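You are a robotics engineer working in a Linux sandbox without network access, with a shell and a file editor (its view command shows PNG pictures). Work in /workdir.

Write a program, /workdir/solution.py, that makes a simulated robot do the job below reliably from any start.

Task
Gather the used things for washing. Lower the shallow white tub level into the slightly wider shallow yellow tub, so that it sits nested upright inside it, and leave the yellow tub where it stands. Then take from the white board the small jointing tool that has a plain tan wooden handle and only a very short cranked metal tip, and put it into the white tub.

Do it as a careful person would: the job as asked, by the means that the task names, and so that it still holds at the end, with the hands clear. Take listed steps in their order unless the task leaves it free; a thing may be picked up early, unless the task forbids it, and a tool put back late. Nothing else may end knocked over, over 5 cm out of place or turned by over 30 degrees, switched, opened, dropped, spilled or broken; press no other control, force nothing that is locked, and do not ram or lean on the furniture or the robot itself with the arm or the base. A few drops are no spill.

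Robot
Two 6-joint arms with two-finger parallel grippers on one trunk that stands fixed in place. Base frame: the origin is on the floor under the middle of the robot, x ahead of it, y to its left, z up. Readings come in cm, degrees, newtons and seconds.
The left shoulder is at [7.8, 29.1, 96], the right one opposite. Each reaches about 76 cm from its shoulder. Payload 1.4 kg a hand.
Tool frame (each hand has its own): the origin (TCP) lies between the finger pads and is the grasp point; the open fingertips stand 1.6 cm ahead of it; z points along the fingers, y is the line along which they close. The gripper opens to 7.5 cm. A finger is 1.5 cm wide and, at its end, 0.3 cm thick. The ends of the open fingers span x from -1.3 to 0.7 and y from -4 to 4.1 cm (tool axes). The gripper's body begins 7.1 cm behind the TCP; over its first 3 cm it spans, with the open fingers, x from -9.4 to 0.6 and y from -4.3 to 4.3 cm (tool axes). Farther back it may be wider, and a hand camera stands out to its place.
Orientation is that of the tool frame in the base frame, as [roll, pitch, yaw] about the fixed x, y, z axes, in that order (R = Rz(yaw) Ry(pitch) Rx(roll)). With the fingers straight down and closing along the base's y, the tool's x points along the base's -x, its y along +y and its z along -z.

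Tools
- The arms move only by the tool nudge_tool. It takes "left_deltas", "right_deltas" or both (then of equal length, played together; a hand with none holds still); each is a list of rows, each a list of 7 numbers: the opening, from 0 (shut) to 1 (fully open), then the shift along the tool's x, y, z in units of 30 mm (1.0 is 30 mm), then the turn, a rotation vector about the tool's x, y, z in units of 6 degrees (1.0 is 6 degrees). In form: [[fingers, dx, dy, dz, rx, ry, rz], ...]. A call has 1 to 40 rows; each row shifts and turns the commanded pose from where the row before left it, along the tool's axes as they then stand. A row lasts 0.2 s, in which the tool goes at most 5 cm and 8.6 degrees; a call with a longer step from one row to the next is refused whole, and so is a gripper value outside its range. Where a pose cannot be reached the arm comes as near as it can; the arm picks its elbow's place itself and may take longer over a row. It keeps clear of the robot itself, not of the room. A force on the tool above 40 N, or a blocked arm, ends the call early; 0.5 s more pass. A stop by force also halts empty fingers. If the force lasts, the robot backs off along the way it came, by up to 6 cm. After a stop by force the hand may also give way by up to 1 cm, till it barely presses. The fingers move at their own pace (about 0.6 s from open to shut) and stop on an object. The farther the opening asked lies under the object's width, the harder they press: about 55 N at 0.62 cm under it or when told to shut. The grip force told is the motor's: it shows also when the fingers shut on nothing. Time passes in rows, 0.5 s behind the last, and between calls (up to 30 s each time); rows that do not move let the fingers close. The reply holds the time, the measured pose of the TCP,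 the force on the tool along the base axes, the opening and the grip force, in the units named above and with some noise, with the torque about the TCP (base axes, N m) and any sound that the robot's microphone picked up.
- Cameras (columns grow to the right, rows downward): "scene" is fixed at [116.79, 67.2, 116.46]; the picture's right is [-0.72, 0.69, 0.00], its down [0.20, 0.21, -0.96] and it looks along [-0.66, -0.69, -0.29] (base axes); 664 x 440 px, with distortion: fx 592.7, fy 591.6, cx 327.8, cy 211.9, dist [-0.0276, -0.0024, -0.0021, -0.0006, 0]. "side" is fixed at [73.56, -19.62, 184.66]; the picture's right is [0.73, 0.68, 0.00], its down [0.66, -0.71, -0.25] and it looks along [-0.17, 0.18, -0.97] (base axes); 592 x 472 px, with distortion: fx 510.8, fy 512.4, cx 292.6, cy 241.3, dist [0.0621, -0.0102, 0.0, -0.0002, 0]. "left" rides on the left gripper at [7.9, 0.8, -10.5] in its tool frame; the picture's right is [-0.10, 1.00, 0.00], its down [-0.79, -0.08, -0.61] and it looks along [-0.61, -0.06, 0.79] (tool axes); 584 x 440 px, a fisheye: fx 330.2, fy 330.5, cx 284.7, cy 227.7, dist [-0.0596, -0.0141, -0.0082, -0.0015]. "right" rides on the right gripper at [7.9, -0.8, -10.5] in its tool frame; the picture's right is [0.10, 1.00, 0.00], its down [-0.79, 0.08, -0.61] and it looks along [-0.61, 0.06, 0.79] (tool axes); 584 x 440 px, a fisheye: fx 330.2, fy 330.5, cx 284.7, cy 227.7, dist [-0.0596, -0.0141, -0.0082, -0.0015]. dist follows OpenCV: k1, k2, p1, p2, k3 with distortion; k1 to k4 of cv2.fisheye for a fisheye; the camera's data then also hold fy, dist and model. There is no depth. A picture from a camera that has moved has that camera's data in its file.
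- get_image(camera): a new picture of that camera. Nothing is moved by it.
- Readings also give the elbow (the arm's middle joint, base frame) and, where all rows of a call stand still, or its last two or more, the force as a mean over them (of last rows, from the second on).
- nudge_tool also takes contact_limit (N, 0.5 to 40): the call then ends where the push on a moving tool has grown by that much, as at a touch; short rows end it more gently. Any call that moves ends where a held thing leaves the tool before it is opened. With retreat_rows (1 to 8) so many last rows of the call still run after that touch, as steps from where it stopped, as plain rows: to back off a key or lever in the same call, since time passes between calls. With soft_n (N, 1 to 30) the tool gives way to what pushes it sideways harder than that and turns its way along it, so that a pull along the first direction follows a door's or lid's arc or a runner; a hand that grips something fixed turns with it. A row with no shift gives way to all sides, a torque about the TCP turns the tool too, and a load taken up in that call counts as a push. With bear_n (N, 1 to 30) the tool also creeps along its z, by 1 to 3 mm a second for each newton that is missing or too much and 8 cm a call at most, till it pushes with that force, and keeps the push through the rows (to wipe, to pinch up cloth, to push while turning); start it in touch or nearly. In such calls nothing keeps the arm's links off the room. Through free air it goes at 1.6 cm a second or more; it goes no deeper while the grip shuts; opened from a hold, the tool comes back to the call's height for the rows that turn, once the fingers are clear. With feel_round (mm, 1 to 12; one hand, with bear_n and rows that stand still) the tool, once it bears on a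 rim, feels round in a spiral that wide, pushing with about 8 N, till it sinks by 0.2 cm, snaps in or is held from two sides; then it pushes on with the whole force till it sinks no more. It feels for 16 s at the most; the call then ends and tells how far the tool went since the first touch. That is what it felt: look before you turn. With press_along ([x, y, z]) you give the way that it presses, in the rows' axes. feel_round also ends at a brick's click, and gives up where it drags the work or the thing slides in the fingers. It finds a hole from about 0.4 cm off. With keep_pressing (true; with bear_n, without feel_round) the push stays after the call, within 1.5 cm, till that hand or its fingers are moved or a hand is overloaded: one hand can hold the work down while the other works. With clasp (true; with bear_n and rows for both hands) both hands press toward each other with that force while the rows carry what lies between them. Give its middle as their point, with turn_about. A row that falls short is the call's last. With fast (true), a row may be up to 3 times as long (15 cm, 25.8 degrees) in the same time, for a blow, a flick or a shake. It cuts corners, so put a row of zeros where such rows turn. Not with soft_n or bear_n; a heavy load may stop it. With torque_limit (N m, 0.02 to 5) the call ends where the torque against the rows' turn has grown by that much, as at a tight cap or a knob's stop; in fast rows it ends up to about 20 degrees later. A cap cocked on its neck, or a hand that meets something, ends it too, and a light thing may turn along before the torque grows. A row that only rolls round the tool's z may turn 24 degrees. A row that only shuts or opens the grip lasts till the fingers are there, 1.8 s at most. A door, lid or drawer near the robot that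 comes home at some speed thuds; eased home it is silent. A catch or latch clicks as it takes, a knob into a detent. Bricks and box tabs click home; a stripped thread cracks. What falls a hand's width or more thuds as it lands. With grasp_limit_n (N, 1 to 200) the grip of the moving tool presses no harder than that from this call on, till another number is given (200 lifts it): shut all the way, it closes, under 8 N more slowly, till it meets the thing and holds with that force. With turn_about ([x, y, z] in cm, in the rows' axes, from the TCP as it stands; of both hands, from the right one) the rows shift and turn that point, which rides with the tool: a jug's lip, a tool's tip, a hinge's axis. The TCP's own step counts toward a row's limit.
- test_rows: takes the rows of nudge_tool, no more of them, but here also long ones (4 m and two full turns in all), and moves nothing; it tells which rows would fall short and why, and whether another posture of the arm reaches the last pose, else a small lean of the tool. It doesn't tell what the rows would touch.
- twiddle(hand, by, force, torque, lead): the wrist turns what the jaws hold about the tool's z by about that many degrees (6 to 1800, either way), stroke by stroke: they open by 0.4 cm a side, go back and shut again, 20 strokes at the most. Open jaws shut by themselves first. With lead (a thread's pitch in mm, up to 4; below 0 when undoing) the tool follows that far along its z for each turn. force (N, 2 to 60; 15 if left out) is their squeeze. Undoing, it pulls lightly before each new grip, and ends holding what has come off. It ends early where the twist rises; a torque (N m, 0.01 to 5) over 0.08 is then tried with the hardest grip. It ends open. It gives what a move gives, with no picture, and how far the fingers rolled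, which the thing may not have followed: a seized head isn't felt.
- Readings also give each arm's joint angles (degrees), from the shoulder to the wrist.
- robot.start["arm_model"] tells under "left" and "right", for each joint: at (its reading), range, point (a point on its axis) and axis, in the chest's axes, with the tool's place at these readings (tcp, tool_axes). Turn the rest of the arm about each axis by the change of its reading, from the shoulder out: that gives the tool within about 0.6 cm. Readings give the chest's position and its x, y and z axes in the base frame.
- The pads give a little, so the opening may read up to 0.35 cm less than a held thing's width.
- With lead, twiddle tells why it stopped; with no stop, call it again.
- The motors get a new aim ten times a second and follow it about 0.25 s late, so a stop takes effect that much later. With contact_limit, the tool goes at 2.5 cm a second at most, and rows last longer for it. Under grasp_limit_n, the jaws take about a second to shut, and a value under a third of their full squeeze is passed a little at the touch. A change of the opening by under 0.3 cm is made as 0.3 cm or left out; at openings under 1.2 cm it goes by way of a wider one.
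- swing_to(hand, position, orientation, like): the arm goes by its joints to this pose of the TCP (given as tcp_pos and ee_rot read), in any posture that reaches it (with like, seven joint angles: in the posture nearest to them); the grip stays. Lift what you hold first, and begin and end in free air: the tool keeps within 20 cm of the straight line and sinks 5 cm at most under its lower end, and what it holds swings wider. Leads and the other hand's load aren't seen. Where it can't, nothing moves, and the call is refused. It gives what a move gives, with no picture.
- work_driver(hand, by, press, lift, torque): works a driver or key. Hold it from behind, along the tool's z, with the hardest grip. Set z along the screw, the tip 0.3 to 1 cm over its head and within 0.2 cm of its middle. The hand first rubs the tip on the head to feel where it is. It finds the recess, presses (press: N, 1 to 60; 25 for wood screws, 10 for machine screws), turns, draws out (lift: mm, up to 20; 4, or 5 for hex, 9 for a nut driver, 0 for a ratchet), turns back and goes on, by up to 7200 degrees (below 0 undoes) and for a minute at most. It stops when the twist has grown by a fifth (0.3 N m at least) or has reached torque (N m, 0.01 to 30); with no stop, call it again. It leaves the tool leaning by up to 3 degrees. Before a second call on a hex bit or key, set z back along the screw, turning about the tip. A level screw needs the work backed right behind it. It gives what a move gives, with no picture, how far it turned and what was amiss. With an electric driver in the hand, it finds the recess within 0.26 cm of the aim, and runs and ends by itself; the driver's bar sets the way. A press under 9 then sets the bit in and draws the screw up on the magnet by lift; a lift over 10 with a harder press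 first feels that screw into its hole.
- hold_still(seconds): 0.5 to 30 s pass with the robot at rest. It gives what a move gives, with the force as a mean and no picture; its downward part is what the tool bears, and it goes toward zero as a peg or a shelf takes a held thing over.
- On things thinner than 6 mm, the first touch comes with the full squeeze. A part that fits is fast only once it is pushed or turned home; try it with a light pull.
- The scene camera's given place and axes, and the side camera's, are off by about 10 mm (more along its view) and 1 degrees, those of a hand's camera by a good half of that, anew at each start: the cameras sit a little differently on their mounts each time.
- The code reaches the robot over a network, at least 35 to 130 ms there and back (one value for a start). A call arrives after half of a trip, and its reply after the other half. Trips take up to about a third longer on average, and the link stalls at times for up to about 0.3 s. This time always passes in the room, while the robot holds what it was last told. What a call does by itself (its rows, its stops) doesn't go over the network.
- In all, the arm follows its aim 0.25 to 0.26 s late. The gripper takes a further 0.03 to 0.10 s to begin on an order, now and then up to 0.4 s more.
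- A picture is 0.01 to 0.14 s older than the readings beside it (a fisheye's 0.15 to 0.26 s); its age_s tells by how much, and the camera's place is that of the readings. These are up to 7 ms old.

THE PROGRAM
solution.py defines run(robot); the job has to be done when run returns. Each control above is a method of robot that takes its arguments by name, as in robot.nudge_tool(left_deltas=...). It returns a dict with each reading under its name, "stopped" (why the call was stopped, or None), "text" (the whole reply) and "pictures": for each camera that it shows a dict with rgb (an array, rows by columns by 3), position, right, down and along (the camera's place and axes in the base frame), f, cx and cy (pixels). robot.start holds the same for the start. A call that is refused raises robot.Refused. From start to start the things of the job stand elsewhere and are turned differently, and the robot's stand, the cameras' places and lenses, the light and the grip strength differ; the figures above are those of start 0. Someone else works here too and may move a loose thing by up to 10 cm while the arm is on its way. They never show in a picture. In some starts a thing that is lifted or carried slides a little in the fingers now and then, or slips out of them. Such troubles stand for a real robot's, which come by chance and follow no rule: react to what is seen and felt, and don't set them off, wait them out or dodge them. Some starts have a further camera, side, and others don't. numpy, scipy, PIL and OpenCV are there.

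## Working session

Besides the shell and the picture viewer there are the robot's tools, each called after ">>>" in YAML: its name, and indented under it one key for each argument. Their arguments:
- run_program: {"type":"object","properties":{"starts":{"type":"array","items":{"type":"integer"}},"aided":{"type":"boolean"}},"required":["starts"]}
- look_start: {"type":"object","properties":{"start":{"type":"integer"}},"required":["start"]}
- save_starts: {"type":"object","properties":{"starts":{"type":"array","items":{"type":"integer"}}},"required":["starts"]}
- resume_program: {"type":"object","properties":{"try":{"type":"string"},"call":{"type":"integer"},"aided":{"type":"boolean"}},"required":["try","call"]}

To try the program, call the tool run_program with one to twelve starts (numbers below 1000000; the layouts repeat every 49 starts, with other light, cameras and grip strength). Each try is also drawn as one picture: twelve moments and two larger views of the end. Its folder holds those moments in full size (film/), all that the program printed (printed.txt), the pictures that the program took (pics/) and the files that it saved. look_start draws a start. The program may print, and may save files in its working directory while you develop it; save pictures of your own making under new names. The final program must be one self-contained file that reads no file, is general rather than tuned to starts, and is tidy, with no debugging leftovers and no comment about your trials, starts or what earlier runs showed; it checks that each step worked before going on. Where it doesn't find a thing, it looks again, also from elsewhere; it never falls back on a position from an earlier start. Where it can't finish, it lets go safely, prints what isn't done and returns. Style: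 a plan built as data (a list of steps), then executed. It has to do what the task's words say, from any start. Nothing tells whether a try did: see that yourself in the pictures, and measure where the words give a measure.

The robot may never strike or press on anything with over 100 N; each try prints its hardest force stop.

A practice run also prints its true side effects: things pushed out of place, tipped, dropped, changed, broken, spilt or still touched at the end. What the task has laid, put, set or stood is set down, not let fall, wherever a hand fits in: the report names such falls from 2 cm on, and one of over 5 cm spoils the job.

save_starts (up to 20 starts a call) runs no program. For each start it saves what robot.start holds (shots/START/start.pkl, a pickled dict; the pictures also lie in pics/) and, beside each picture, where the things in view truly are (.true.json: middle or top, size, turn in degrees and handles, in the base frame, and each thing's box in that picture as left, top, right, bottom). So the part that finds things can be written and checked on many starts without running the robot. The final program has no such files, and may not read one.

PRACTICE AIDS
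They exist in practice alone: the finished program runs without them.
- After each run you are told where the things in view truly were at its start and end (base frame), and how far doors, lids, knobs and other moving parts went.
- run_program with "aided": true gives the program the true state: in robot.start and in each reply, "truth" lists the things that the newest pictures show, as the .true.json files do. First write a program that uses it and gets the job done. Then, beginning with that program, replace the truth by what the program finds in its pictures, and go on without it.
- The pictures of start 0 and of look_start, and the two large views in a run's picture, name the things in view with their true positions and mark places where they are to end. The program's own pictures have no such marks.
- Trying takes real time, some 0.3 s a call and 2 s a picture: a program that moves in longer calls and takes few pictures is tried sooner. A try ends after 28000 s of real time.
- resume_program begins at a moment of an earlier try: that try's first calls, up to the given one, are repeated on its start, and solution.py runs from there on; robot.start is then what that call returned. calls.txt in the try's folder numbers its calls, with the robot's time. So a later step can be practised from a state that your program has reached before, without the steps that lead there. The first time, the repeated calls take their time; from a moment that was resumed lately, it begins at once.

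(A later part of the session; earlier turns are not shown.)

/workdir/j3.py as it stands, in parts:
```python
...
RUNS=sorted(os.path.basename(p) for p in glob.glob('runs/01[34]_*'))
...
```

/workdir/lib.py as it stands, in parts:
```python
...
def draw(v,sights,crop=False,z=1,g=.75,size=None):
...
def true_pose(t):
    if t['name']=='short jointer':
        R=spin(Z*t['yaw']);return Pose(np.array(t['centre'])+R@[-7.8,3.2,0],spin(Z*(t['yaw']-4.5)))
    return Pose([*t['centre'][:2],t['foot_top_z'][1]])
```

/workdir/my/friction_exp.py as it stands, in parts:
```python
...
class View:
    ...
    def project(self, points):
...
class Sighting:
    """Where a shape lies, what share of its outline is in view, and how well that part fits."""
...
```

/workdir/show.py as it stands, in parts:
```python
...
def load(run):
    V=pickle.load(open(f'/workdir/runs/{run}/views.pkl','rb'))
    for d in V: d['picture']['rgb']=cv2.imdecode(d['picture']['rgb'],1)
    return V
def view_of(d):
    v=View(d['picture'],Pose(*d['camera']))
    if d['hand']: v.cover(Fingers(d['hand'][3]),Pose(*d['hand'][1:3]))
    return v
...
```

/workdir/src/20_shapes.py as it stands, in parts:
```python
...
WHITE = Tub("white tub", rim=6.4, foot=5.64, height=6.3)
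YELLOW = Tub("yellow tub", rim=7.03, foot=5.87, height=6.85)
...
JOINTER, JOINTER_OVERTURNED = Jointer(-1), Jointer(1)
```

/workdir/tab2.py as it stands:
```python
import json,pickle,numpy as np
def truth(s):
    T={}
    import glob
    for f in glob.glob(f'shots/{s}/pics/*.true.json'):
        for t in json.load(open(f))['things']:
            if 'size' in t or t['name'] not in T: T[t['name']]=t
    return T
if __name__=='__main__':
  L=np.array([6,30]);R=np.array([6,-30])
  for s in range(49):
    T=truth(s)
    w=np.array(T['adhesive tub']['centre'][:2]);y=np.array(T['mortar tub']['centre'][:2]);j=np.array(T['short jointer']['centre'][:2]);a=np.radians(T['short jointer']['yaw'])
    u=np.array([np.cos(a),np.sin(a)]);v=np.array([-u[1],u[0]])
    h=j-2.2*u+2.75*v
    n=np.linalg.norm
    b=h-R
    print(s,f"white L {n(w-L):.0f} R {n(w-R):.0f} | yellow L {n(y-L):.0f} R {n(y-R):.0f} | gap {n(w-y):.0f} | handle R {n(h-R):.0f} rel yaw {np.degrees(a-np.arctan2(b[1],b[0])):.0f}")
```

```bash
cd /workdir; cat src/70_hand.py src/80_job.py src/90_debug.py
```

```text
# ---------------------------------------------------------------- moving a hand

FULL_OPENING = 7.5


class Setback(Exception):
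    """A step did not work out; the text says why."""


class Hand:
    """One arm with its gripper and its camera."""

    def __init__(self, robot, readings, side):
        self.robot, self.readings, self.side = robot, readings, side
        self.linkage = Linkage(readings["arm_model"][side], np.array(readings["chest position"]))
        self.opening = FULL_OPENING
        self.lead = np.zeros(6)         # by how much each joint's command is ahead of it
        view = View(readings["pictures"][side])
        self.mount = fit(view, Fingers(self.width), self.pose, 0.6, 0.4).pose.inverse() @ view.camera

    @property
    def pose(self):
        turn = Rotation.from_euler("xyz", self.readings[self.side + "_ee_rot"], degrees=True)
        return Pose(self.readings[self.side + "_tcp_pos"], turn.as_matrix())

    @property
    def width(self):
        return self.readings[self.side + "_width"]

    def play(self, steps, **limits):
        """Play rows of shifts and turns, and come to rest. Returns why they were stopped, if they were."""
        rows = [[self.opening / FULL_OPENING, *map(float, step)] for step in [*steps, np.zeros(6), np.zeros(6)]]
        for first in range(0, len(rows), 40):
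            reply = self.robot.nudge_tool(**{self.side + "_deltas": rows[first:first + 40]}, **limits)
            self.readings.update(reply)
            if reply["stopped"] or "out of reach" in reply["text"]:
                return reply["stopped"] or "the arm can't reach that far"
        return None

    def move(self, *goals, pace=2.5, **limits):
        """Go by straight lines through the goals, by at most pace cm a row."""
        arm, (*_, before, goal) = self.linkage, (self.pose, *goals)
        last_turns = arm.joints(goal) - arm.joints(goal.blend(before, min(1.0, 3.0 / (0.01 + goal.gap(before)[0]))))
        lead = arm.stiction(goal) * np.clip(last_turns / 0.15, -1, 1)
        steps, at = [], arm.turned(self.pose, self.lead)
        for aim in (*goals[:-1], arm.turned(goal, lead)):
            distance, angle = at.gap(aim)
            path = at.blend(aim, np.linspace(0, 1, int(max(distance, angle / 2) / pace) + 2))
            hops = path[:-1].inverse() @ path[1:]
            steps.extend(np.c_[hops.p / 3, rotvec_of(hops.R) / 6])
            at = aim
        stopped = self.play(steps, **limits)
        lead = 0.0 if stopped else lead + arm.joints(goal) - arm.joints(self.pose)
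        self.lead = np.clip(lead, -arm.stiction(goal), arm.stiction(goal))
        return stopped

    def settle(self, goal, tolerance=0.25, **options):
        """Move, and make up for what the soft joints leave short."""
        for _ in range(3):
            stopped = self.move(goal, **options)
            distance, angle = self.pose.gap(goal)
            if stopped or (distance < tolerance and angle < 5 * tolerance):
                break
        return stopped

    def set_opening(self, opening):
        self.opening = opening
        self.play([np.zeros(6)] * 2)

    def look(self):
        view = View(self.robot.get_image(camera=self.side)["pictures"][self.side], self.pose @ self.mount)
        view.cover(Fingers(self.width), self.pose)
        return view

    def outpost(self, angle, distance, height, lean):
        """A pose that faces away from the arm's base, at an angle that counts toward the arm's own side."""
        heading = angle if self.side == "left" else -angle
        return Pose(self.linkage.base + toward(heading) * distance + Z * height,
                    about(Z, heading) @ about(Y, -lean) @ FINGERS_DOWN)

    def travel(self, goal, floor):
        """Go to a pose by a way on which no part of the hand is lower than the floor, but at its ends."""
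        def lifted(pose):
            balls = Fingers(self.width).balls
            return pose.raised(excess(floor, (pose(balls[:, :3])[:, 2] - balls[:, 3]).min()))

        if norm(goal.p - self.pose.p) < 1.0:
            return self.move(goal)
        return self.move(lifted(self.pose), lifted(self.pose.blend(goal, 0.5)), lifted(goal), goal, pace=3.5)


# ---------------------------------------------------------------- the job

CLEAR_Z = BENCH_Z + 11.0        # hands travel above this height
SURVEY = [(0, 38, 96, 20), (-35, 38, 96, 20), (30, 38, 96, 20), (0, 50, 94, 30), (-30, 50, 94, 30), (-65, 38, 96, 20)]


def standoff(grip):
    """From here the hand's camera has the thing that the grip is to take in full view."""
    return grip.shifted(-7.0 * grip.R[:, 2]).raised(4.5)


def hover(grip):
    """Just clear of the thing, straight up between the fingers' faces."""
    across = grip.R[:, 1]
    return grip.shifted(3.3 * unit(Z - across * across[2]))


class Job:
    """The hands, what is known of the things, and the steps of the plan."""

    def __init__(self, robot):
        self.robot = robot
        readings = dict(robot.start)
        self.hands = [Hand(robot, readings, side) for side in ("right", "left")]
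        self.fixed_cameras = [name for name in ("side", "scene") if name in readings["pictures"]]
        self.hand = self.hands[0]
        self.known = {}         # a thing's name: its latest sighting
        self.held = None        # the carried thing's sighting, in the tool frame

    # -- looking

    def fixed_views(self):
        for name in self.fixed_cameras:
            yield View(self.robot.get_image(camera=name)["pictures"][name])

    def survey_views(self):
        for post in SURVEY:
            for hand in self.hands:
                self.use(hand)
                hand.travel(hand.outpost(*post), CLEAR_Z)
                yield hand.look()

    def locate(self, heights, *sources):
        """Go through views until each of the shapes is found at one of its heights."""
        missing = dict(heights)
        for view in chain(*sources):
            for shape, height in list(missing.items()):
                centre = np.array([55.0, 0.0, height])
                found = search(view, shape, centre, 60.0)
                if found:
                    ray = found.middle - view.camera.p
                    found.pose = found.pose.shifted(ray * (height - found.middle[2]) / ray[2])
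                    self.known[shape.name] = found
                    del missing[shape]
            if not missing:
                return
        raise Setback("can't find the " + " or the ".join(shape.name for shape in missing))

    def observe(self, shape, view=None):
        """Measure a thing anew with the working hand's camera; returns how far that moves it."""
        view, last = view or self.hand.look(), self.known[shape.name]
        found = confirm(view, [last]) or search(view, last.shape, last.middle, 16.0)
        if not found:
            raise Setback(f"the {shape.name} isn't in sight where it was")
        self.known[shape.name] = found
        return norm(found.middle - last.middle)

    def inspect_load(self):
        """Measure how the carried thing sits in the hand; returns the view, with that thing covered."""
        view, pose = self.hand.look(), self.hand.pose
        found = confirm(view, [Sighting(self.held.shape, pose @ self.held.pose)])
        if not found:
            raise Setback(f"the {self.held.shape.name} isn't seen in the hand")
        self.held = Sighting(found.shape, pose.inverse() @ found.pose)
        view.cover(found.shape, found.pose)
        return view

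    # -- handling

    def park(self, hand):
        rest = hand.outpost(15, 25, 102, 5)
        if norm(hand.pose.p - rest.p) > 4.0:
            hand.travel(rest, CLEAR_Z)

    def use(self, hand):
        """Make this the working hand, with the other out of its way."""
        if hand is not self.hand:
            self.park(self.hand)
        self.hand = hand

    def carry(self, *goals, **options):
        stopped = self.hand.move(*goals, pace=2.0, **options)
        if stopped:
            raise Setback(stopped)

    def take(self, shape, planner):
        """Close in on a thing, measuring it anew at each stop, and grip it. Returns the plan that was used."""
        for _ in range(4):
            plan, hand = min(((planner(hand.linkage), hand) for hand in self.hands), key=lambda pair: pair[0][0])
            _, grip, opening, *_ = plan
            self.use(hand)
            hand.opening = FULL_OPENING
            hand.travel(standoff(self.known[shape.name].pose @ grip), CLEAR_Z)
            if self.observe(shape) < 2.0:
                break
        hand.opening = opening
        for station, tolerance in ((hover, 0.5), (lambda pose: pose, 0.35)):
            for _ in range(3):
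                stopped = hand.settle(station(self.known[shape.name].pose @ grip), pace=1.2)
                if self.observe(shape) > 2.5:
                    raise Setback(f"the {shape.name} has moved")
                miss = norm(station(self.known[shape.name].pose @ grip).p - hand.pose.p)
                if miss < tolerance:
                    break
        hand.set_opening(0.0)
        self.held = Sighting(self.known[shape.name].shape, hand.pose.inverse() @ self.known[shape.name].pose)
        return plan

    def release(self, opening, back):
        self.hand.set_opening(opening)
        self.held = None
        clear = self.hand.pose.shifted(back)
        self.hand.move(clear, clear.raised(3.0), pace=1.2)

    # -- steps

    def clear_hands(self):
        for hand in self.hands:
            hand.opening = FULL_OPENING
            self.park(hand)

    def find_tubs(self):
        self.locate({tub: BENCH_Z + tub.height for tub in (WHITE, YELLOW)}, self.fixed_views(), self.survey_views())

    def pick_tub(self):
        *_, square, self.swing = self.take(
            WHITE, lambda linkage: plan_tub(linkage, self.known[WHITE.name].pose, self.known[YELLOW.name].pose))
        self.held = Sighting(WHITE, square.inverse())
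        self.carry(self.hand.pose.raised(3.5))
        self.inspect_load()

    def tool_over_yellow(self, height, turn=0.0):
        """The tool's pose that holds the white tub on the yellow one's axis."""
        white, yellow = self.hand.pose @ self.held.pose, self.known[YELLOW.name].pose
        R = aligning(white.R[:, 2], yellow.R[:, 2]) @ about(white.R[:, 2], turn) @ white.R
        return Pose(yellow(Z * height), R) @ self.held.pose.inverse()

    def nest_tub(self):
        hand = self.hand
        lift = self.known[YELLOW.name].pose.p[2] + TUB_HOVER + 1.0 - hand.pose(self.held.pose.p)[2]
        self.carry(hand.pose.raised(lift), self.tool_over_yellow(TUB_HOVER + 0.5, self.swing))
        self.observe(YELLOW, self.inspect_load())
        for height, tolerance in ((TUB_HOVER, 0.5), (5.2, 0.3)):
            for _ in range(3):
                stopped = hand.settle(self.tool_over_yellow(height), pace=1.2)
                self.observe(YELLOW, self.inspect_load())
                if norm(self.tool_over_yellow(height).p - hand.pose.p) < tolerance:
                    break
        tips = self.held.pose.inverse()(Fingers(hand.width).balls[:22, :3])
        hand.settle(self.tool_over_yellow(1.0), pace=0.6)
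        hand.look()
        self.release(1.4, Z * 4.0)

    def check_nest(self):
        self.hand.opening = FULL_OPENING
        self.hand.move(standoff(self.hand.pose.raised(-6.0)))
        view, yellow = self.hand.look(), self.known[YELLOW.name]
        self.known[NEST.name] = Sighting(NEST, yellow.pose.raised(SEATED))
        self.observe(NEST, view)

    def find_jointer(self):
        self.locate({JOINTER: BOARD_Z + Jointer.RADIUS}, self.survey_views())

    def pick_jointer(self):
        self.take(JOINTER, lambda linkage: plan_jointer(linkage, self.known[JOINTER.name], self.known[NEST.name].pose))
        self.inspect_load()
        self.carry(self.hand.pose.raised(4.0))
        self.inspect_load()

    def lay_jointer(self):
        hand = self.hand
        _, laid = plan_laying(hand.linkage, self.held.shape, self.held.pose.inverse(), self.known[NEST.name].pose)

        def tool(height):
            return (self.known[NEST.name].pose @ laid.raised(height)) @ self.held.pose.inverse()

        above = tool(9.0)
        self.carry(hand.pose.raised(excess(above.p[2], hand.pose.p[2])), above)
        self.observe(NEST, self.inspect_load())
        for height, tolerance in ((7.0, 0.6), (3.0, 0.4), (0.1, 0.25)):
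            for _ in range(3):
                stopped = hand.settle(tool(height), pace=1.2)
                self.observe(NEST, self.inspect_load())
                if norm(tool(height).p - hand.pose.p) < tolerance:
                    break
        self.known[JOINTER.name] = Sighting(self.held.shape, hand.pose @ self.held.pose)
        self.release(hand.width + 1.4, -3.0 * hand.pose.R[:, 2])

    def check_jointer(self):
        self.hand.opening = FULL_OPENING
        self.hand.move(standoff(self.hand.pose.raised(-3.0)))
        view = self.hand.look()
        self.observe(JOINTER, view)


@dataclass
class Step:
    name: str
    action: object


PLAN = [
    Step("clear the view", Job.clear_hands),
    Step("find the tubs", Job.find_tubs),
    Step("pick up the white tub", Job.pick_tub),
    Step("lower it into the yellow tub", Job.nest_tub),
    Step("see that it is nested", Job.check_nest),
    Step("find the jointer", Job.find_jointer),
    Step("pick up the jointer", Job.pick_jointer),
    Step("lay it into the white tub", Job.lay_jointer),
    Step("see that it lies in the tub", Job.check_jointer),
    Step("take the hands clear", Job.clear_hands),
]


def run(robot):
    job = Job(robot)
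    for step in PLAN:
        try:
            step.action(job)
        except Setback as setback:
            print(f"Not done: {step.name}: {setback}")
            return
    print("Done.")


# ======== development only
import pickle, time, traceback
np.set_printoptions(precision=2, suppress=True, linewidth=200)
_LOG = open("debug.txt", "w"); _VIEWS = []; _N = [0]; _FITS = []
def _p(*a): print(*a, file=_LOG); _LOG.flush()
_play = Hand.play
def play(self, steps, **k):
    r = _play(self, steps, **k); _N[0] += (len(steps) + 41) // 40; R = self.readings
    _p("  #%d t%.0f" % (_N[0], R["t"]), self.side[0], "n%d" % len(steps), self.pose.p, "w", self.width, "g", R[self.side + "_grasp_force"], "F", R[self.side + "_force"], r or "",
       [l for l in R["text"].split("\n") if not l.startswith(("left_", "right_", "chest", "t:")) and "joints allow" not in l] or "")
    return r
Hand.play = play
_move = Hand.move
def move(self, *goals, **k):
    r = _move(self, *goals, **k); g = goals[-1]
    _p("      err", self.pose.p - g.p, "%.1f" % self.pose.gap(g)[1], "margins %.1f %.0f" % self.linkage.margins(g))
    return r
Hand.move = move
_init = View.__init__
def init(self, picture, camera=None):
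    _init(self, picture, camera); self.id = len(_VIEWS)
    _VIEWS.append(dict(picture=picture, camera=(self.camera.p, self.camera.R), fits=[], hand=None))
    if len(_VIEWS) > 2: _N[0] += 1
View.__init__ = init
_look = Hand.look
def look(self):
    v = _look(self); _VIEWS[-1]["hand"] = (self.side, self.pose.p, self.pose.R, self.width); return v
Hand.look = look
_fit = fit
def fit(*a):
    f = _fit(*a); _FITS.append(f); return f
_confirm = confirm
def _key(s): return s.name if s is not JOINTER_OVERTURNED else "over"
def confirm(view, guesses, *a, **k):
    del _FITS[:]
    f = _confirm(view, guesses, *a, **k)
    like = lambda f: (tub_likeness if isinstance(f.shape, Tub) else jointer_likeness)(view, f)
    b = f or (max(_FITS, key=like) if _FITS else None)
    if b:
        _VIEWS[view.id]["fits"].append((_key(b.shape), b.pose.p, b.pose.R, f is not None, like(b)))
        _p("  v%d" % view.id, _key(b.shape), "OK" if f else "NO", "of", len(guesses), "like %.2f score %.2f seen %.2f" % (like(b), b.score, b.seen), b.middle, rotvec_of(b.pose.R).round(0),
           ("col %.2f" % (whiteness(view, b.pose) or -1)) if isinstance(b.shape, Tub) else "mot %.3f" % mottling(view, b.pose))
    return f
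_inspect = Job.inspect_load
def inspect_load(self, *a, **k):
    v = _inspect(self, *a, **k); _p("      held", self.held.middle, rotvec_of(self.held.pose.R).round(0)); return v
Job.inspect_load = inspect_load
_cheapest = cheapest
def cheapest(*a):
    r = _cheapest(*a); _p("  plan %.1f" % r[1], r[0].round(1)); return r
def _wrap(step):
    action = step.action
    def act(job):
        _p("==", step.name)
        try: return action(job)
        except Setback as e: _p("SETBACK", e); raise
    step.action = act
for _s in PLAN: _wrap(_s)
_run = run
def run(robot):
    t = time.process_time()
    try: _run(robot)
    finally:
        for v in _VIEWS:
            v["picture"] = dict(v["picture"], rgb=cv2.imencode(".png", v["picture"]["rgb"])[1])
        pickle.dump(_VIEWS, open("views.pkl", "wb")); print("cpu %.0f views %d" % (time.process_time() - t, len(_VIEWS)))
```

```bash
cd /workdir; cat lib.py show.py ed.py j3.py j4.py; ls; ls runs | tail -50
```

```text
import glob,pickle,json,sys,time
for _f in sorted(glob.glob('/workdir/src/[0-8]*.py')): exec(compile(open(_f).read(),_f,'exec'))
from mont import mont
from tab2 import truth
def tcp_of(r,side): return Pose(r[side+'_tcp_pos'],Rotation.from_euler('xyz',r[side+'_ee_rot'],degrees=True).as_matrix())
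def start(s): return pickle.load(open(f'/workdir/shots/{s}/start.pkl','rb'))
def draw(v,sights,crop=False,z=1,g=.75,size=None):
    o=(255*(v.rgb[...,::-1]/255.)**g).astype(np.uint8)
    U=[v.project(s.pose(s.shape.outline(s.pose.inverse()(v.camera.p))[0])) for s in sights if s is not None]
    x0=y0=0
    if crop and U:
        A=np.vstack(U);x0,y0=np.clip(A.min(0)-15,0,[o.shape[1]-20,o.shape[0]-20]).astype(int);x1,y1=np.maximum(A.max(0)+15,[x0+20,y0+20]).astype(int);o=o[y0:y1,x0:x1]
    if size: z=size/max(o.shape[:2])
    o=cv2.resize(o,None,fx=z,fy=z,interpolation=cv2.INTER_CUBIC)
    for k,u in enumerate(U):
        for p in (u-[x0,y0]+.5)*z-.5: cv2.circle(o,tuple(p.round().astype(int).tolist()),1,[(0,0,255),(0,255,0),(255,0,255),(0,255,255)][k%4],-1)
    return o
_M={}
def mount(s,side):
    if (s,side) not in _M:
        d=start(s);v=View(d['pictures'][side]);T=tcp_of(d,side)
        _M[s,side]=fit(v,Fingers(d[side+"_width"]),T,.6,.4).pose.inverse()@v.camera
    return _M[s,side]
def handview(s,side,r,pic):
    T=tcp_of(r,side);v=View(pic,T@mount(s,side))
    v.cover(Fingers(r[side+'_width']),T)
    return v
def true_pose(t):
    if t['name']=='short jointer':
        R=spin(Z*t['yaw']);return Pose(np.array(t['centre'])+R@[-7.8,3.2,0],spin(Z*(t['yaw']-4.5)))
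    return Pose([*t['centre'][:2],t['foot_top_z'][1]])
from lib import *
SH={'white tub':WHITE,'yellow tub':YELLOW,'jointer':JOINTER,'nested tubs':NEST,'over':JOINTER_OVERTURNED}
def load(run):
    V=pickle.load(open(f'/workdir/runs/{run}/views.pkl','rb'))
    for d in V: d['picture']['rgb']=cv2.imdecode(d['picture']['rgb'],1)
    return V
def view_of(d):
    v=View(d['picture'],Pose(*d['camera']))
    if d['hand']: v.cover(Fingers(d['hand'][3]),Pose(*d['hand'][1:3]))
    return v
if __name__=='__main__':
    V=load(sys.argv[1]);ids=[int(a) for a in sys.argv[2:]] or range(2,len(V));I=[]
    cols=2 if len(ids)<=4 else 3 if len(ids)<=9 else 4 if len(ids)<=16 else 5 if len(ids)<=30 else 6
    for i in ids:
        d=V[i];o=draw(view_of(d),[Sighting(SH[f[0]],Pose(f[1],f[2])) for f in d['fits']]);w=min(700,1800//cols);o=cv2.resize(o,(w,w*3//4),interpolation=cv2.INTER_AREA)
        cv2.putText(o,'v%d '%i+' '.join('%s%.2f%s'%(f[0][0],f[4],'' if f[3] else '!') for f in d['fits']),(4,14),0,.5,(0,255,0));I.append(o)
    I+=[0*I[0]]*(-len(I)%cols);cv2.imwrite('/workdir/my/m.png',np.vstack([np.hstack(I[k:k+cols]) for k in range(0,len(I),cols)]))
def sub(f,a,b):
    f=f if '/' in f else __import__('glob').glob('/workdir/src/%s*'%f)[0]
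    s=open(f).read(); assert s.count(a)==1,(f,a,s.count(a)); open(f,'w').write(s.replace(a,b))
from show import *
import os
from multiprocessing import Pool
np.set_printoptions(precision=2,suppress=True,linewidth=200)
RUNS=sorted(os.path.basename(p) for p in glob.glob('runs/01[34]_*'))
def guesses2(view,centre,radius,shape=JOINTER):
    places,blur=places_in_view(view,centre,radius)
    places=places[unit(view.camera.p-places)[:,2]>0.45]
    if not len(places): return []
    blur=0.3*np.median(view.focal[0]/np.linalg.norm(places-view.camera.p,axis=1))
    c,d,r=shape.rods;k=np.r_[0:10:2,10:19];rods=(c[k],d[k],r[k])
    turns=about(Z,np.arange(0,360,7.5))
    merits=np.array([rods_support(view,Pose(places-R@[9.5,0,0],R),rods,blur) for R in turns])
    G=[]
    for i in peaks(places,merits.max(0),1.5,8):
        R=turns[merits[:,i].argmax()];G.append(Sighting(shape,Pose(places[i]-R@[9.5,0,0],R),merits[:,i].max()))
    return G
def one(run):
    s=int(run.split('start')[1]);tp=true_pose(truth(s)['short jointer']);out=[]
    for i,d in enumerate(load(run)[2:]):
        v=view_of(d);t=time.process_time();G=guesses2(v,np.array([45.,0,79.1]),60);t=time.process_time()-t
        F=[fit(v,g.shape,g.pose,np.array([.6,.5,.3]),2.5) for g in G];L=[jointer_likeness(v,f) for f in F]
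        ok=[norm(f.middle-tp(JOINTER.middle))<4 and f.pose.gap(tp)[1]<25 for f in F]
        vis=v.shows(tp(JOINTER.outline(tp.inverse()(v.camera.p))[0])).mean()
        r=ok.index(True) if any(ok) else -1
        out.append('%d: vis %.2f rank %2d true %.2f false %.2f t%.0f'%(i,vis,r,max([l for l,o in zip(L,ok) if o]+[0]),max([l for l,o in zip(L,ok) if not o]+[0]),t))
    return '%2d '%s+' | '.join(out)
if __name__=='__main__':
    with Pool(2) as p:
        for r in p.imap(one,RUNS): print(r,flush=True)
from j3 import *
I=[]
for run,i in(('013_start23',1),('013_start23',0),('013_start26',1),('013_start32',1),('014_start48',2),('013_start4',0),('014_start44',0),('013_start2',1),('013_start5',0)):
    s=int(run.split('start')[1]);tp=true_pose(truth(s)['short jointer']);v=view_of(load(run)[2+i])
    G=guesses2(v,np.array([45.,0,79.1]),60);F=[fit(v,g.shape,g.pose,np.array([.6,.5,.3]),2.5) for g in G];F.sort(key=lambda f:-jointer_likeness(v,f))
    I.append(cv2.resize(draw(v,F[:3],g=1,z=1.5)[30:530,130:760],(630,500)))
cv2.imwrite('my/m.png',np.vstack([np.hstack(I[k:k+3]) for k in(0,3,6)]))
__pycache__
build.sh
cam.py
ed.py
exp1.py
exp2.py
exp_common.py
f1.py
f2.py
fing0.py
j1.py
j2.py
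j3.py
j4.py
k0.py
kin.py
lib.py
mont.py
my
pics
r2.py
r3.py
reach.py
refine.py
runs
shots
show.py
solution.py
src
start0
t1.py
t10.py
t11.py
t2.py
t3.py
t4.py
t5.py
t6.py
t7.py
t8.py
t9.py
tab.py
tab2.py
tubfit0.py
z.py
z1.py
004_start1
005_start12
005_start4
005_start9
006_start4
007_start30
007_start4
007_start9
008_start4
009_start4
010_start4
010_start9
011_start4
011_start9
012_start12
012_start4
012_start9
013_start0
013_start13
013_start18
013_start2
013_start23
013_start26
013_start3
013_start32
013_start4
013_start5
013_start6
013_start8
014_start34
014_start41
014_start44
014_start46
014_start48
014_start50
014_start52
014_start54
014_start55
014_start57
014_start58
014_start59
```

View /workdir/start0/pics/000_scene.png

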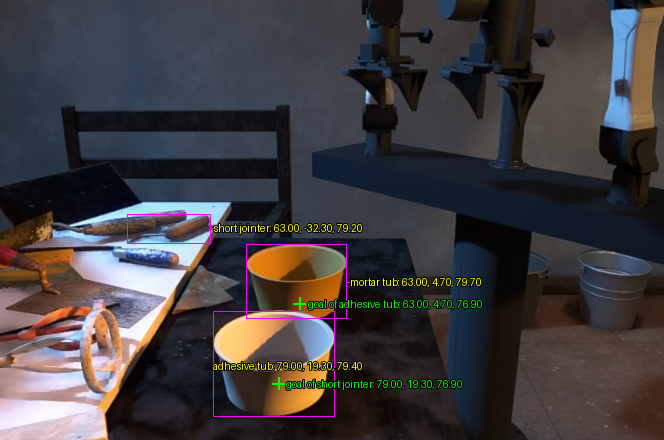

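```bash
cd /workdir; cat tab2.py | head -30; python -c "
from show import *
I=[]
for run in ['013_start0','013_start23','013_start2','014_start46']:
    V=load(run)
    I.append(np.hstack([cv2.resize(V[k]['picture']['rgb'][...,::-1],(480,360)) for k in (2,3,4,5)]))
cv2.imwrite('my/m.png',np.vstack(I))
"; python - <<'E'
import json,glob
print(json.dumps(json.load(open(glob.glob('/workdir/shots/23/pics/*scene.true.json')[0])))[:3000])
E
```

```text
import json,pickle,numpy as np
def truth(s):
    T={}
    import glob
    for f in glob.glob(f'shots/{s}/pics/*.true.json'):
        for t in json.load(open(f))['things']:
            if 'size' in t or t['name'] not in T: T[t['name']]=t
    return T
if __name__=='__main__':
  L=np.array([6,30]);R=np.array([6,-30])
  for s in range(49):
    T=truth(s)
    w=np.array(T['adhesive tub']['centre'][:2]);y=np.array(T['mortar tub']['centre'][:2]);j=np.array(T['short jointer']['centre'][:2]);a=np.radians(T['short jointer']['yaw'])
    u=np.array([np.cos(a),np.sin(a)]);v=np.array([-u[1],u[0]])
    h=j-2.2*u+2.75*v
    n=np.linalg.norm
    b=h-R
    print(s,f"white L {n(w-L):.0f} R {n(w-R):.0f} | yellow L {n(y-L):.0f} R {n(y-R):.0f} | gap {n(w-y):.0f} | handle R {n(h-R):.0f} rel yaw {np.degrees(a-np.arctan2(b[1],b[0])):.0f}")
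{"time_s": 0.0, "things": [{"name": "adhesive tub", "centre": [48.6, 24.2, 79.4], "size": [13.4, 13.1, 6.4], "yaw": 132.0, "tilt": 0, "foot_top_z": [76.2, 82.6], "box": [403, 173, 463, 220]}, {"name": "mortar tub", "centre": [39.5, -18.9, 79.7], "size": [14.6, 14.2, 7.0], "yaw": 166.0, "tilt": 0, "foot_top_z": [76.2, 83.1], "box": [202, 196, 276, 254]}, {"name": "short jointer", "centre": [77.4, -23.3, 79.2], "size": [15.6, 8.1, 2.6], "yaw": 67.0, "tilt": 2, "foot_top_z": [77.6, 80.7], "box": [254, 318, 368, 360]}]}
```

View /workdir/my/m.png

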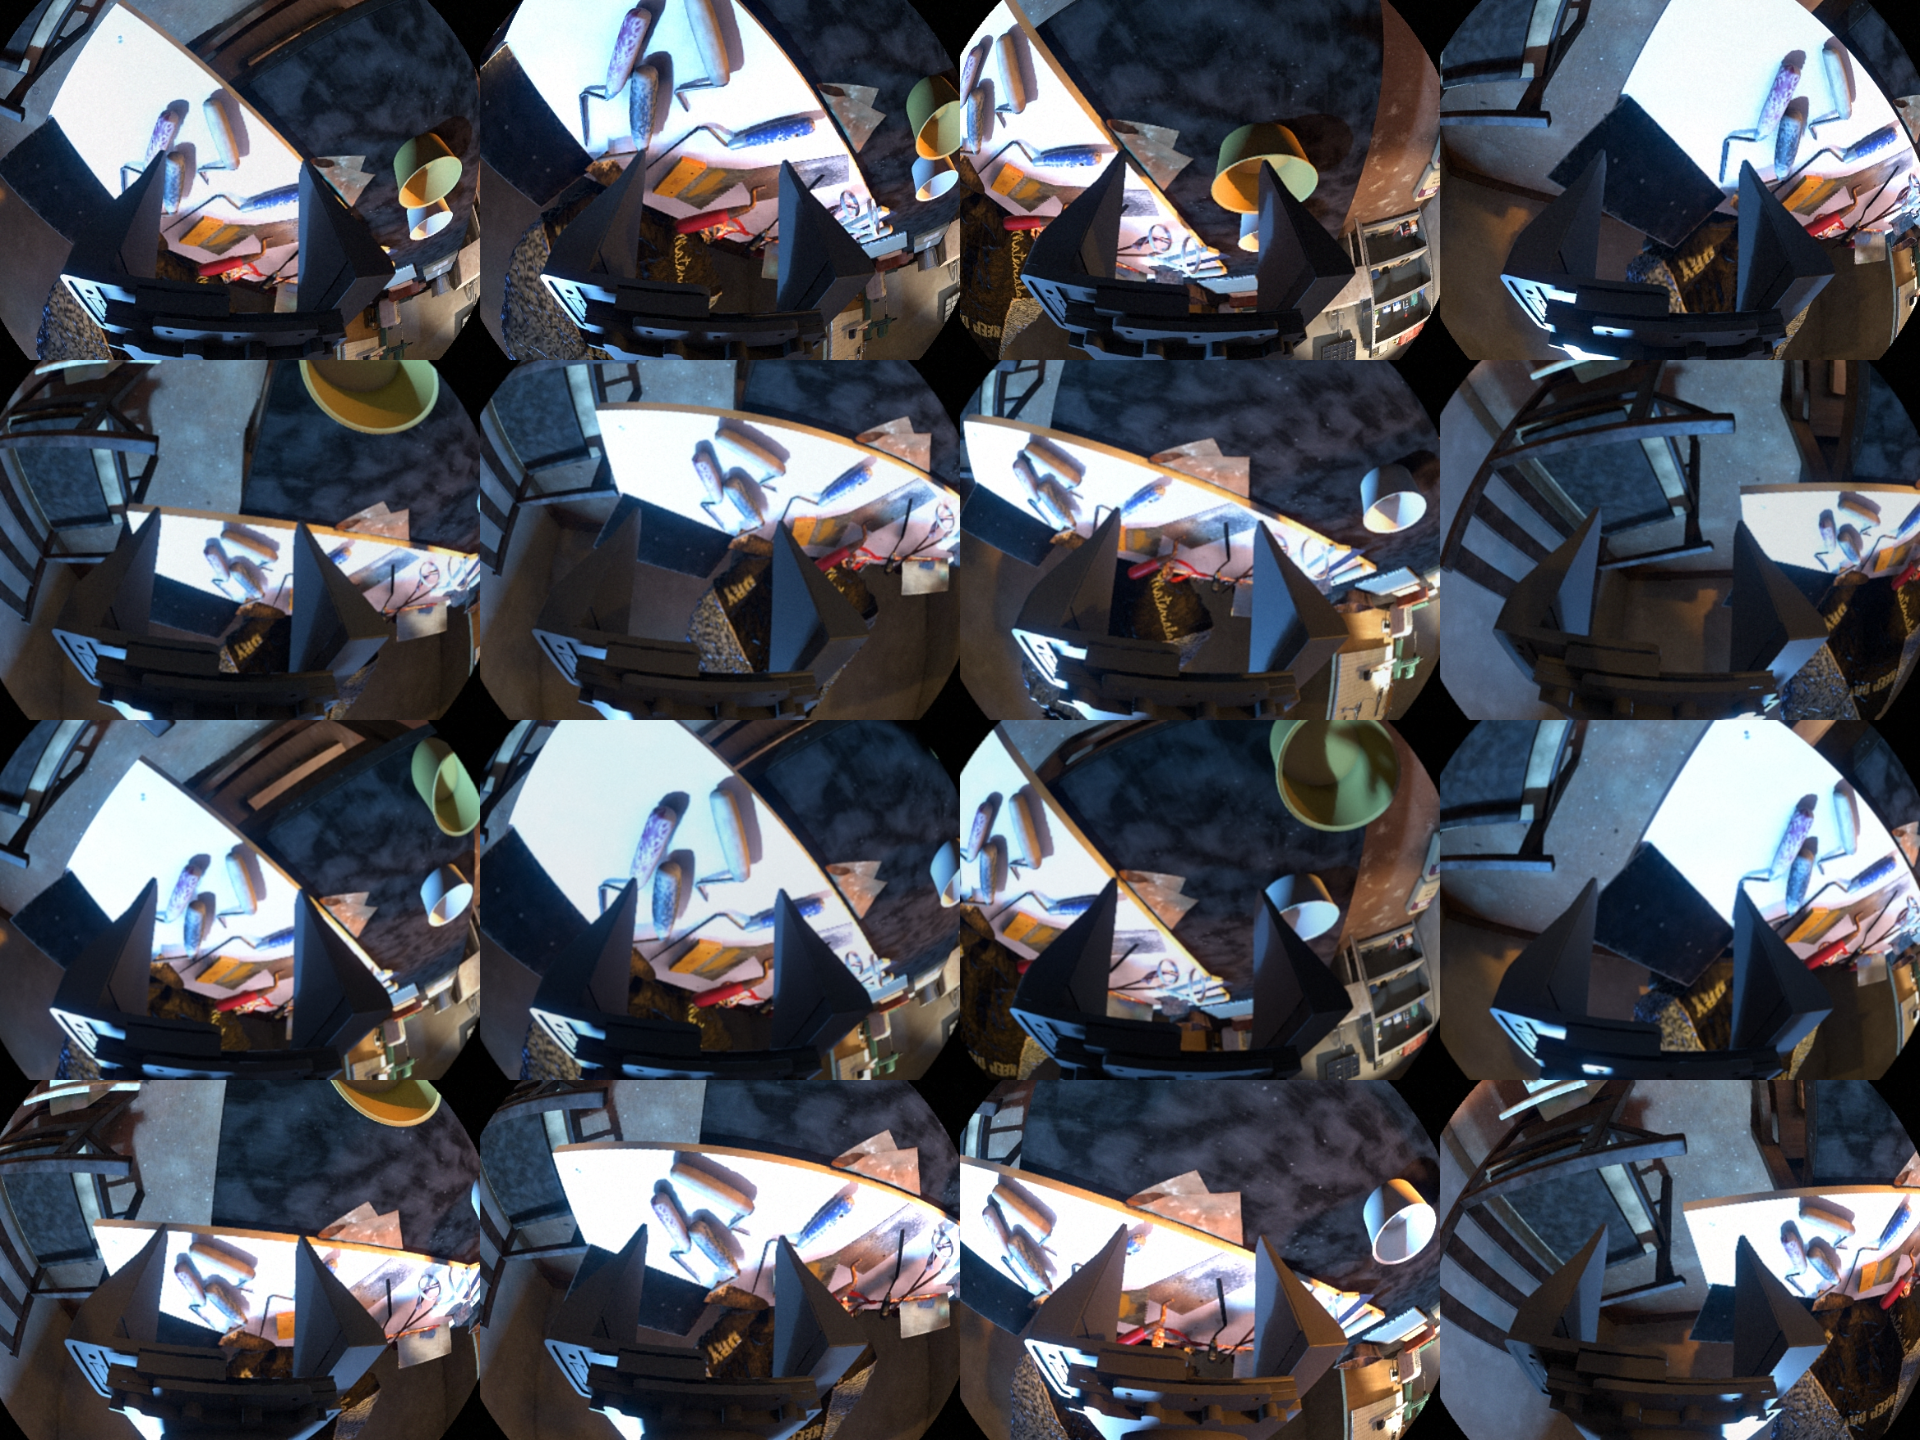

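```bash
cd /workdir; cat > j5.py <<'E'
from j3 import *
I=[]
for run in RUNS:
    s=int(run.split('start')[1]);tp=true_pose(truth(s)['short jointer']);v=view_of(load(run)[3])
    c=v.project(tp([9,-1.5,0])).astype(int);o=cv2.copyMakeBorder(v.rgb[...,::-1],100,100,100,100,0)[c[1]:c[1]+200,c[0]:c[0]+200]
    o=cv2.resize(o,(300,300),interpolation=cv2.INTER_CUBIC);cv2.putText(o,str(s),(4,20),0,.7,(0,200,0),2);I.append(o)
cv2.imwrite('my/m.png',np.vstack([np.hstack(I[k:k+6]) for k in range(0,24,6)]))
E
python j5.py
```

```text
(no output)
```

View /workdir/my/m.png

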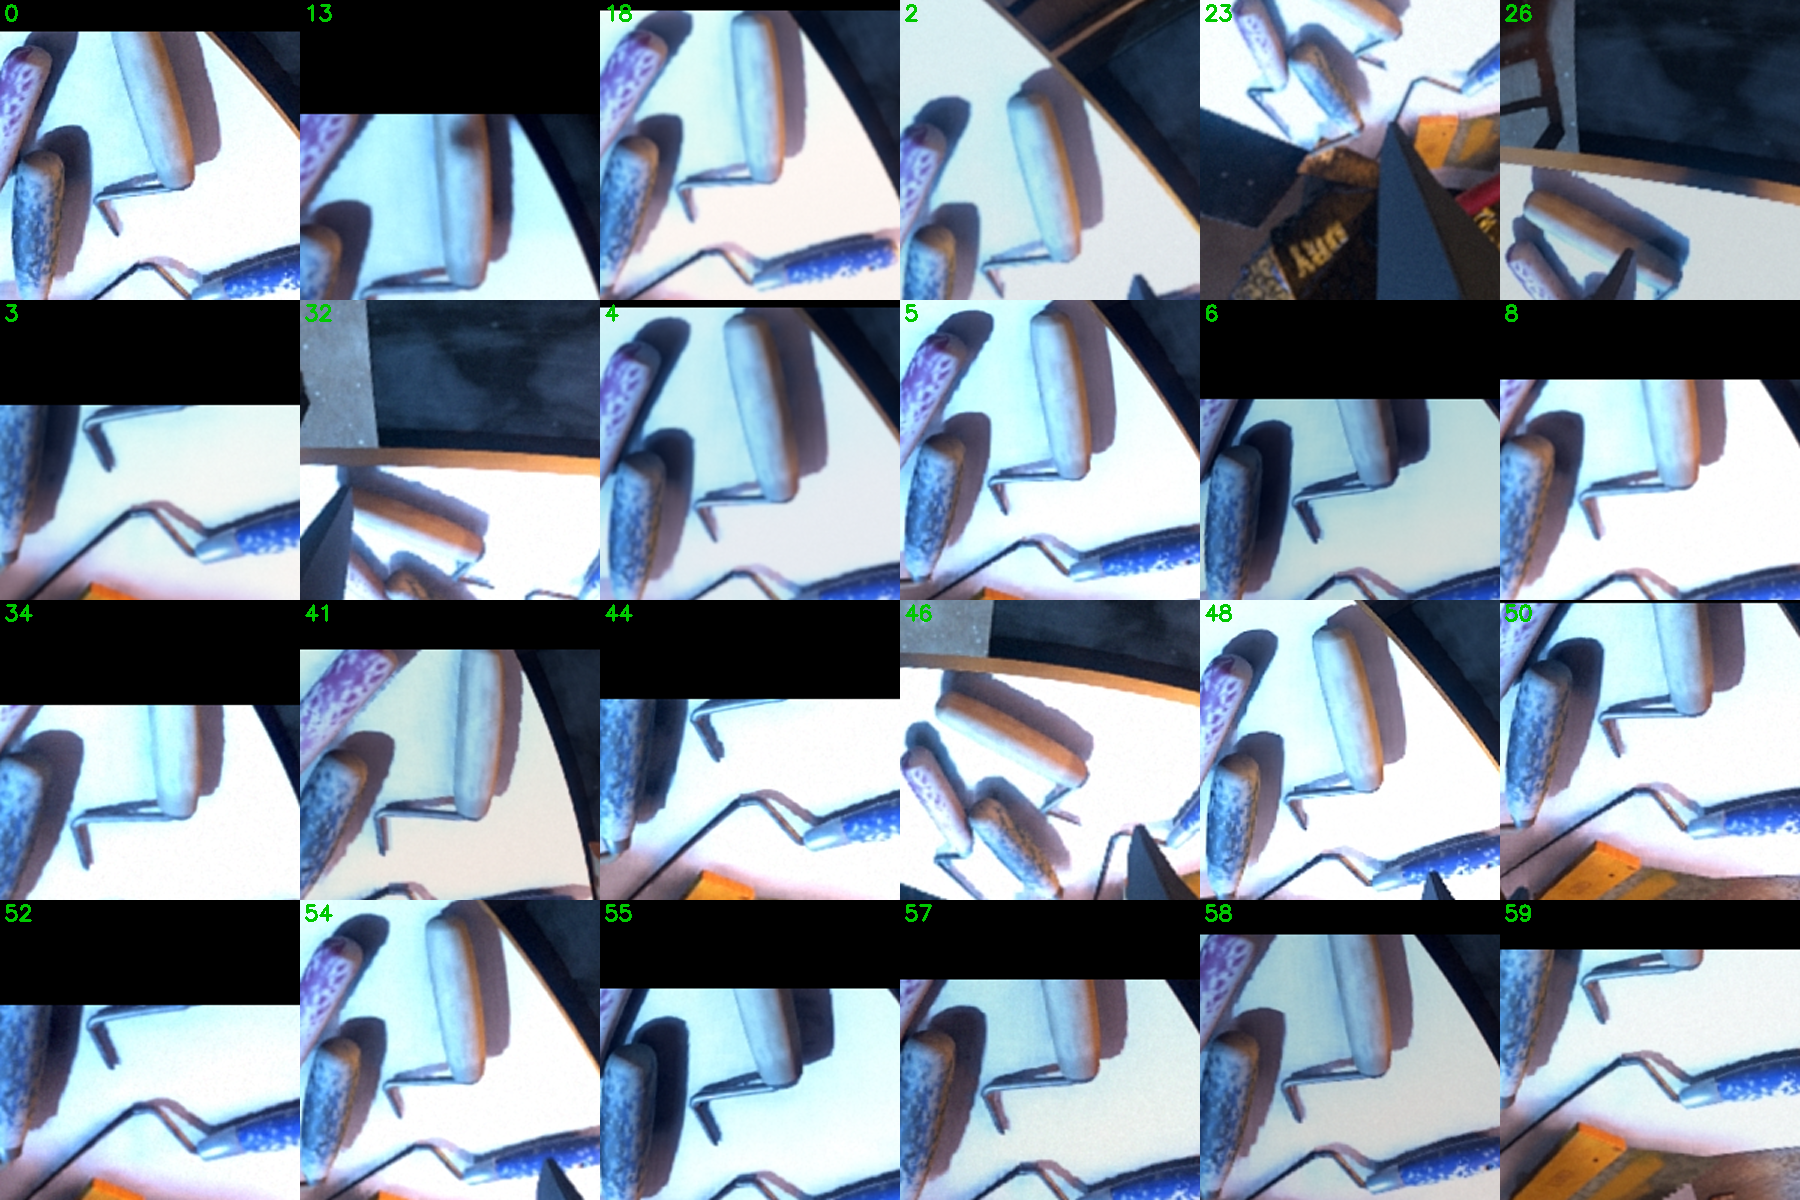

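```bash
cd /workdir; cat > j5.py <<'E'
from j3 import *
I=[]
for run in ['013_start23','013_start26','013_start32']:
    s=int(run.split('start')[1]);T=truth(s);tp=true_pose(T['short jointer']);V=load(run);print(T['short jointer'],[d['hand'][1] for d in V[2:]])
    I.append(np.hstack([draw(view_of(V[k]),[Sighting(JOINTER,tp),Sighting(WHITE,true_pose(T['adhesive tub'])),Sighting(YELLOW,true_pose(T['mortar tub']))]) for k in (2,3,4)]))
cv2.imwrite('my/m.png',np.vstack(I))
E
python j5.py; cat runs/013_start26/debug.txt | cut -c1-200 | head -20
```

```text
{'name': 'short jointer', 'centre': [77.4, -23.3, 79.2], 'size': [15.6, 8.1, 2.6], 'yaw': 67.0, 'tilt': 2, 'foot_top_z': [77.6, 80.7], 'box': [19, 320, 67, 354]} [array([ 47.55, -30.  ,  96.05]), array([ 58.44, -29.84,  93.31]), array([ 51.12, -12.07,  96.54]), array([ 50.27, -48.09,  95.74])]
{'name': 'short jointer', 'centre': [72.4, -38.3, 79.2], 'size': [15.6, 8.1, 2.6], 'yaw': 67.0, 'tilt': 2, 'foot_top_z': [77.6, 80.7], 'box': [2, 307, 43, 340]} [array([ 47.84, -30.  ,  96.26]), array([ 59.3 , -29.99,  96.25]), array([ 50.25, -12.14,  93.72]), array([ 50.38, -47.98,  95.29])]
{'name': 'short jointer', 'centre': [77.4, -33.3, 79.2], 'size': [15.6, 8.1, 2.6], 'yaw': 67.0, 'tilt': 2, 'foot_top_z': [77.6, 80.7], 'box': [9, 310, 51, 342]} [array([ 47.57, -29.94,  96.05]), array([ 59.5 , -29.99,  96.35]), array([ 50.56, -11.96,  94.92]), array([ 50.2 , -47.79,  94.92])]
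  #1 t4 r n12 [ 47.84 -30.    96.26] w 7.51 g 0.0 F [-2.7, -0.2, 0.2]  
      err [-0.17  0.    0.26] 0.3 margins 6.5 24
  #3 t6 r n6 [ 59.3  -29.99  96.25] w 7.51 g 0.0 F [-11.5, 1.2, -2.1]  
      err [0.29 0.01 1.25] 2.3 margins 0.1 12
  #5 t9 r n8 [ 50.25 -12.14  93.72] w 7.51 g 0.1 F [11.0, 4.2, 2.5]  
      err [-0.26 -0.12 -1.28] 3.2 margins 3.8 25
  #7 t13 r n14 [ 50.38 -47.98  95.29] w 7.51 g 0.1 F [-5.7, 2.7, -2.1]  
      err [-0.13  0.    0.29] 1.0 margins 3.8 25
```

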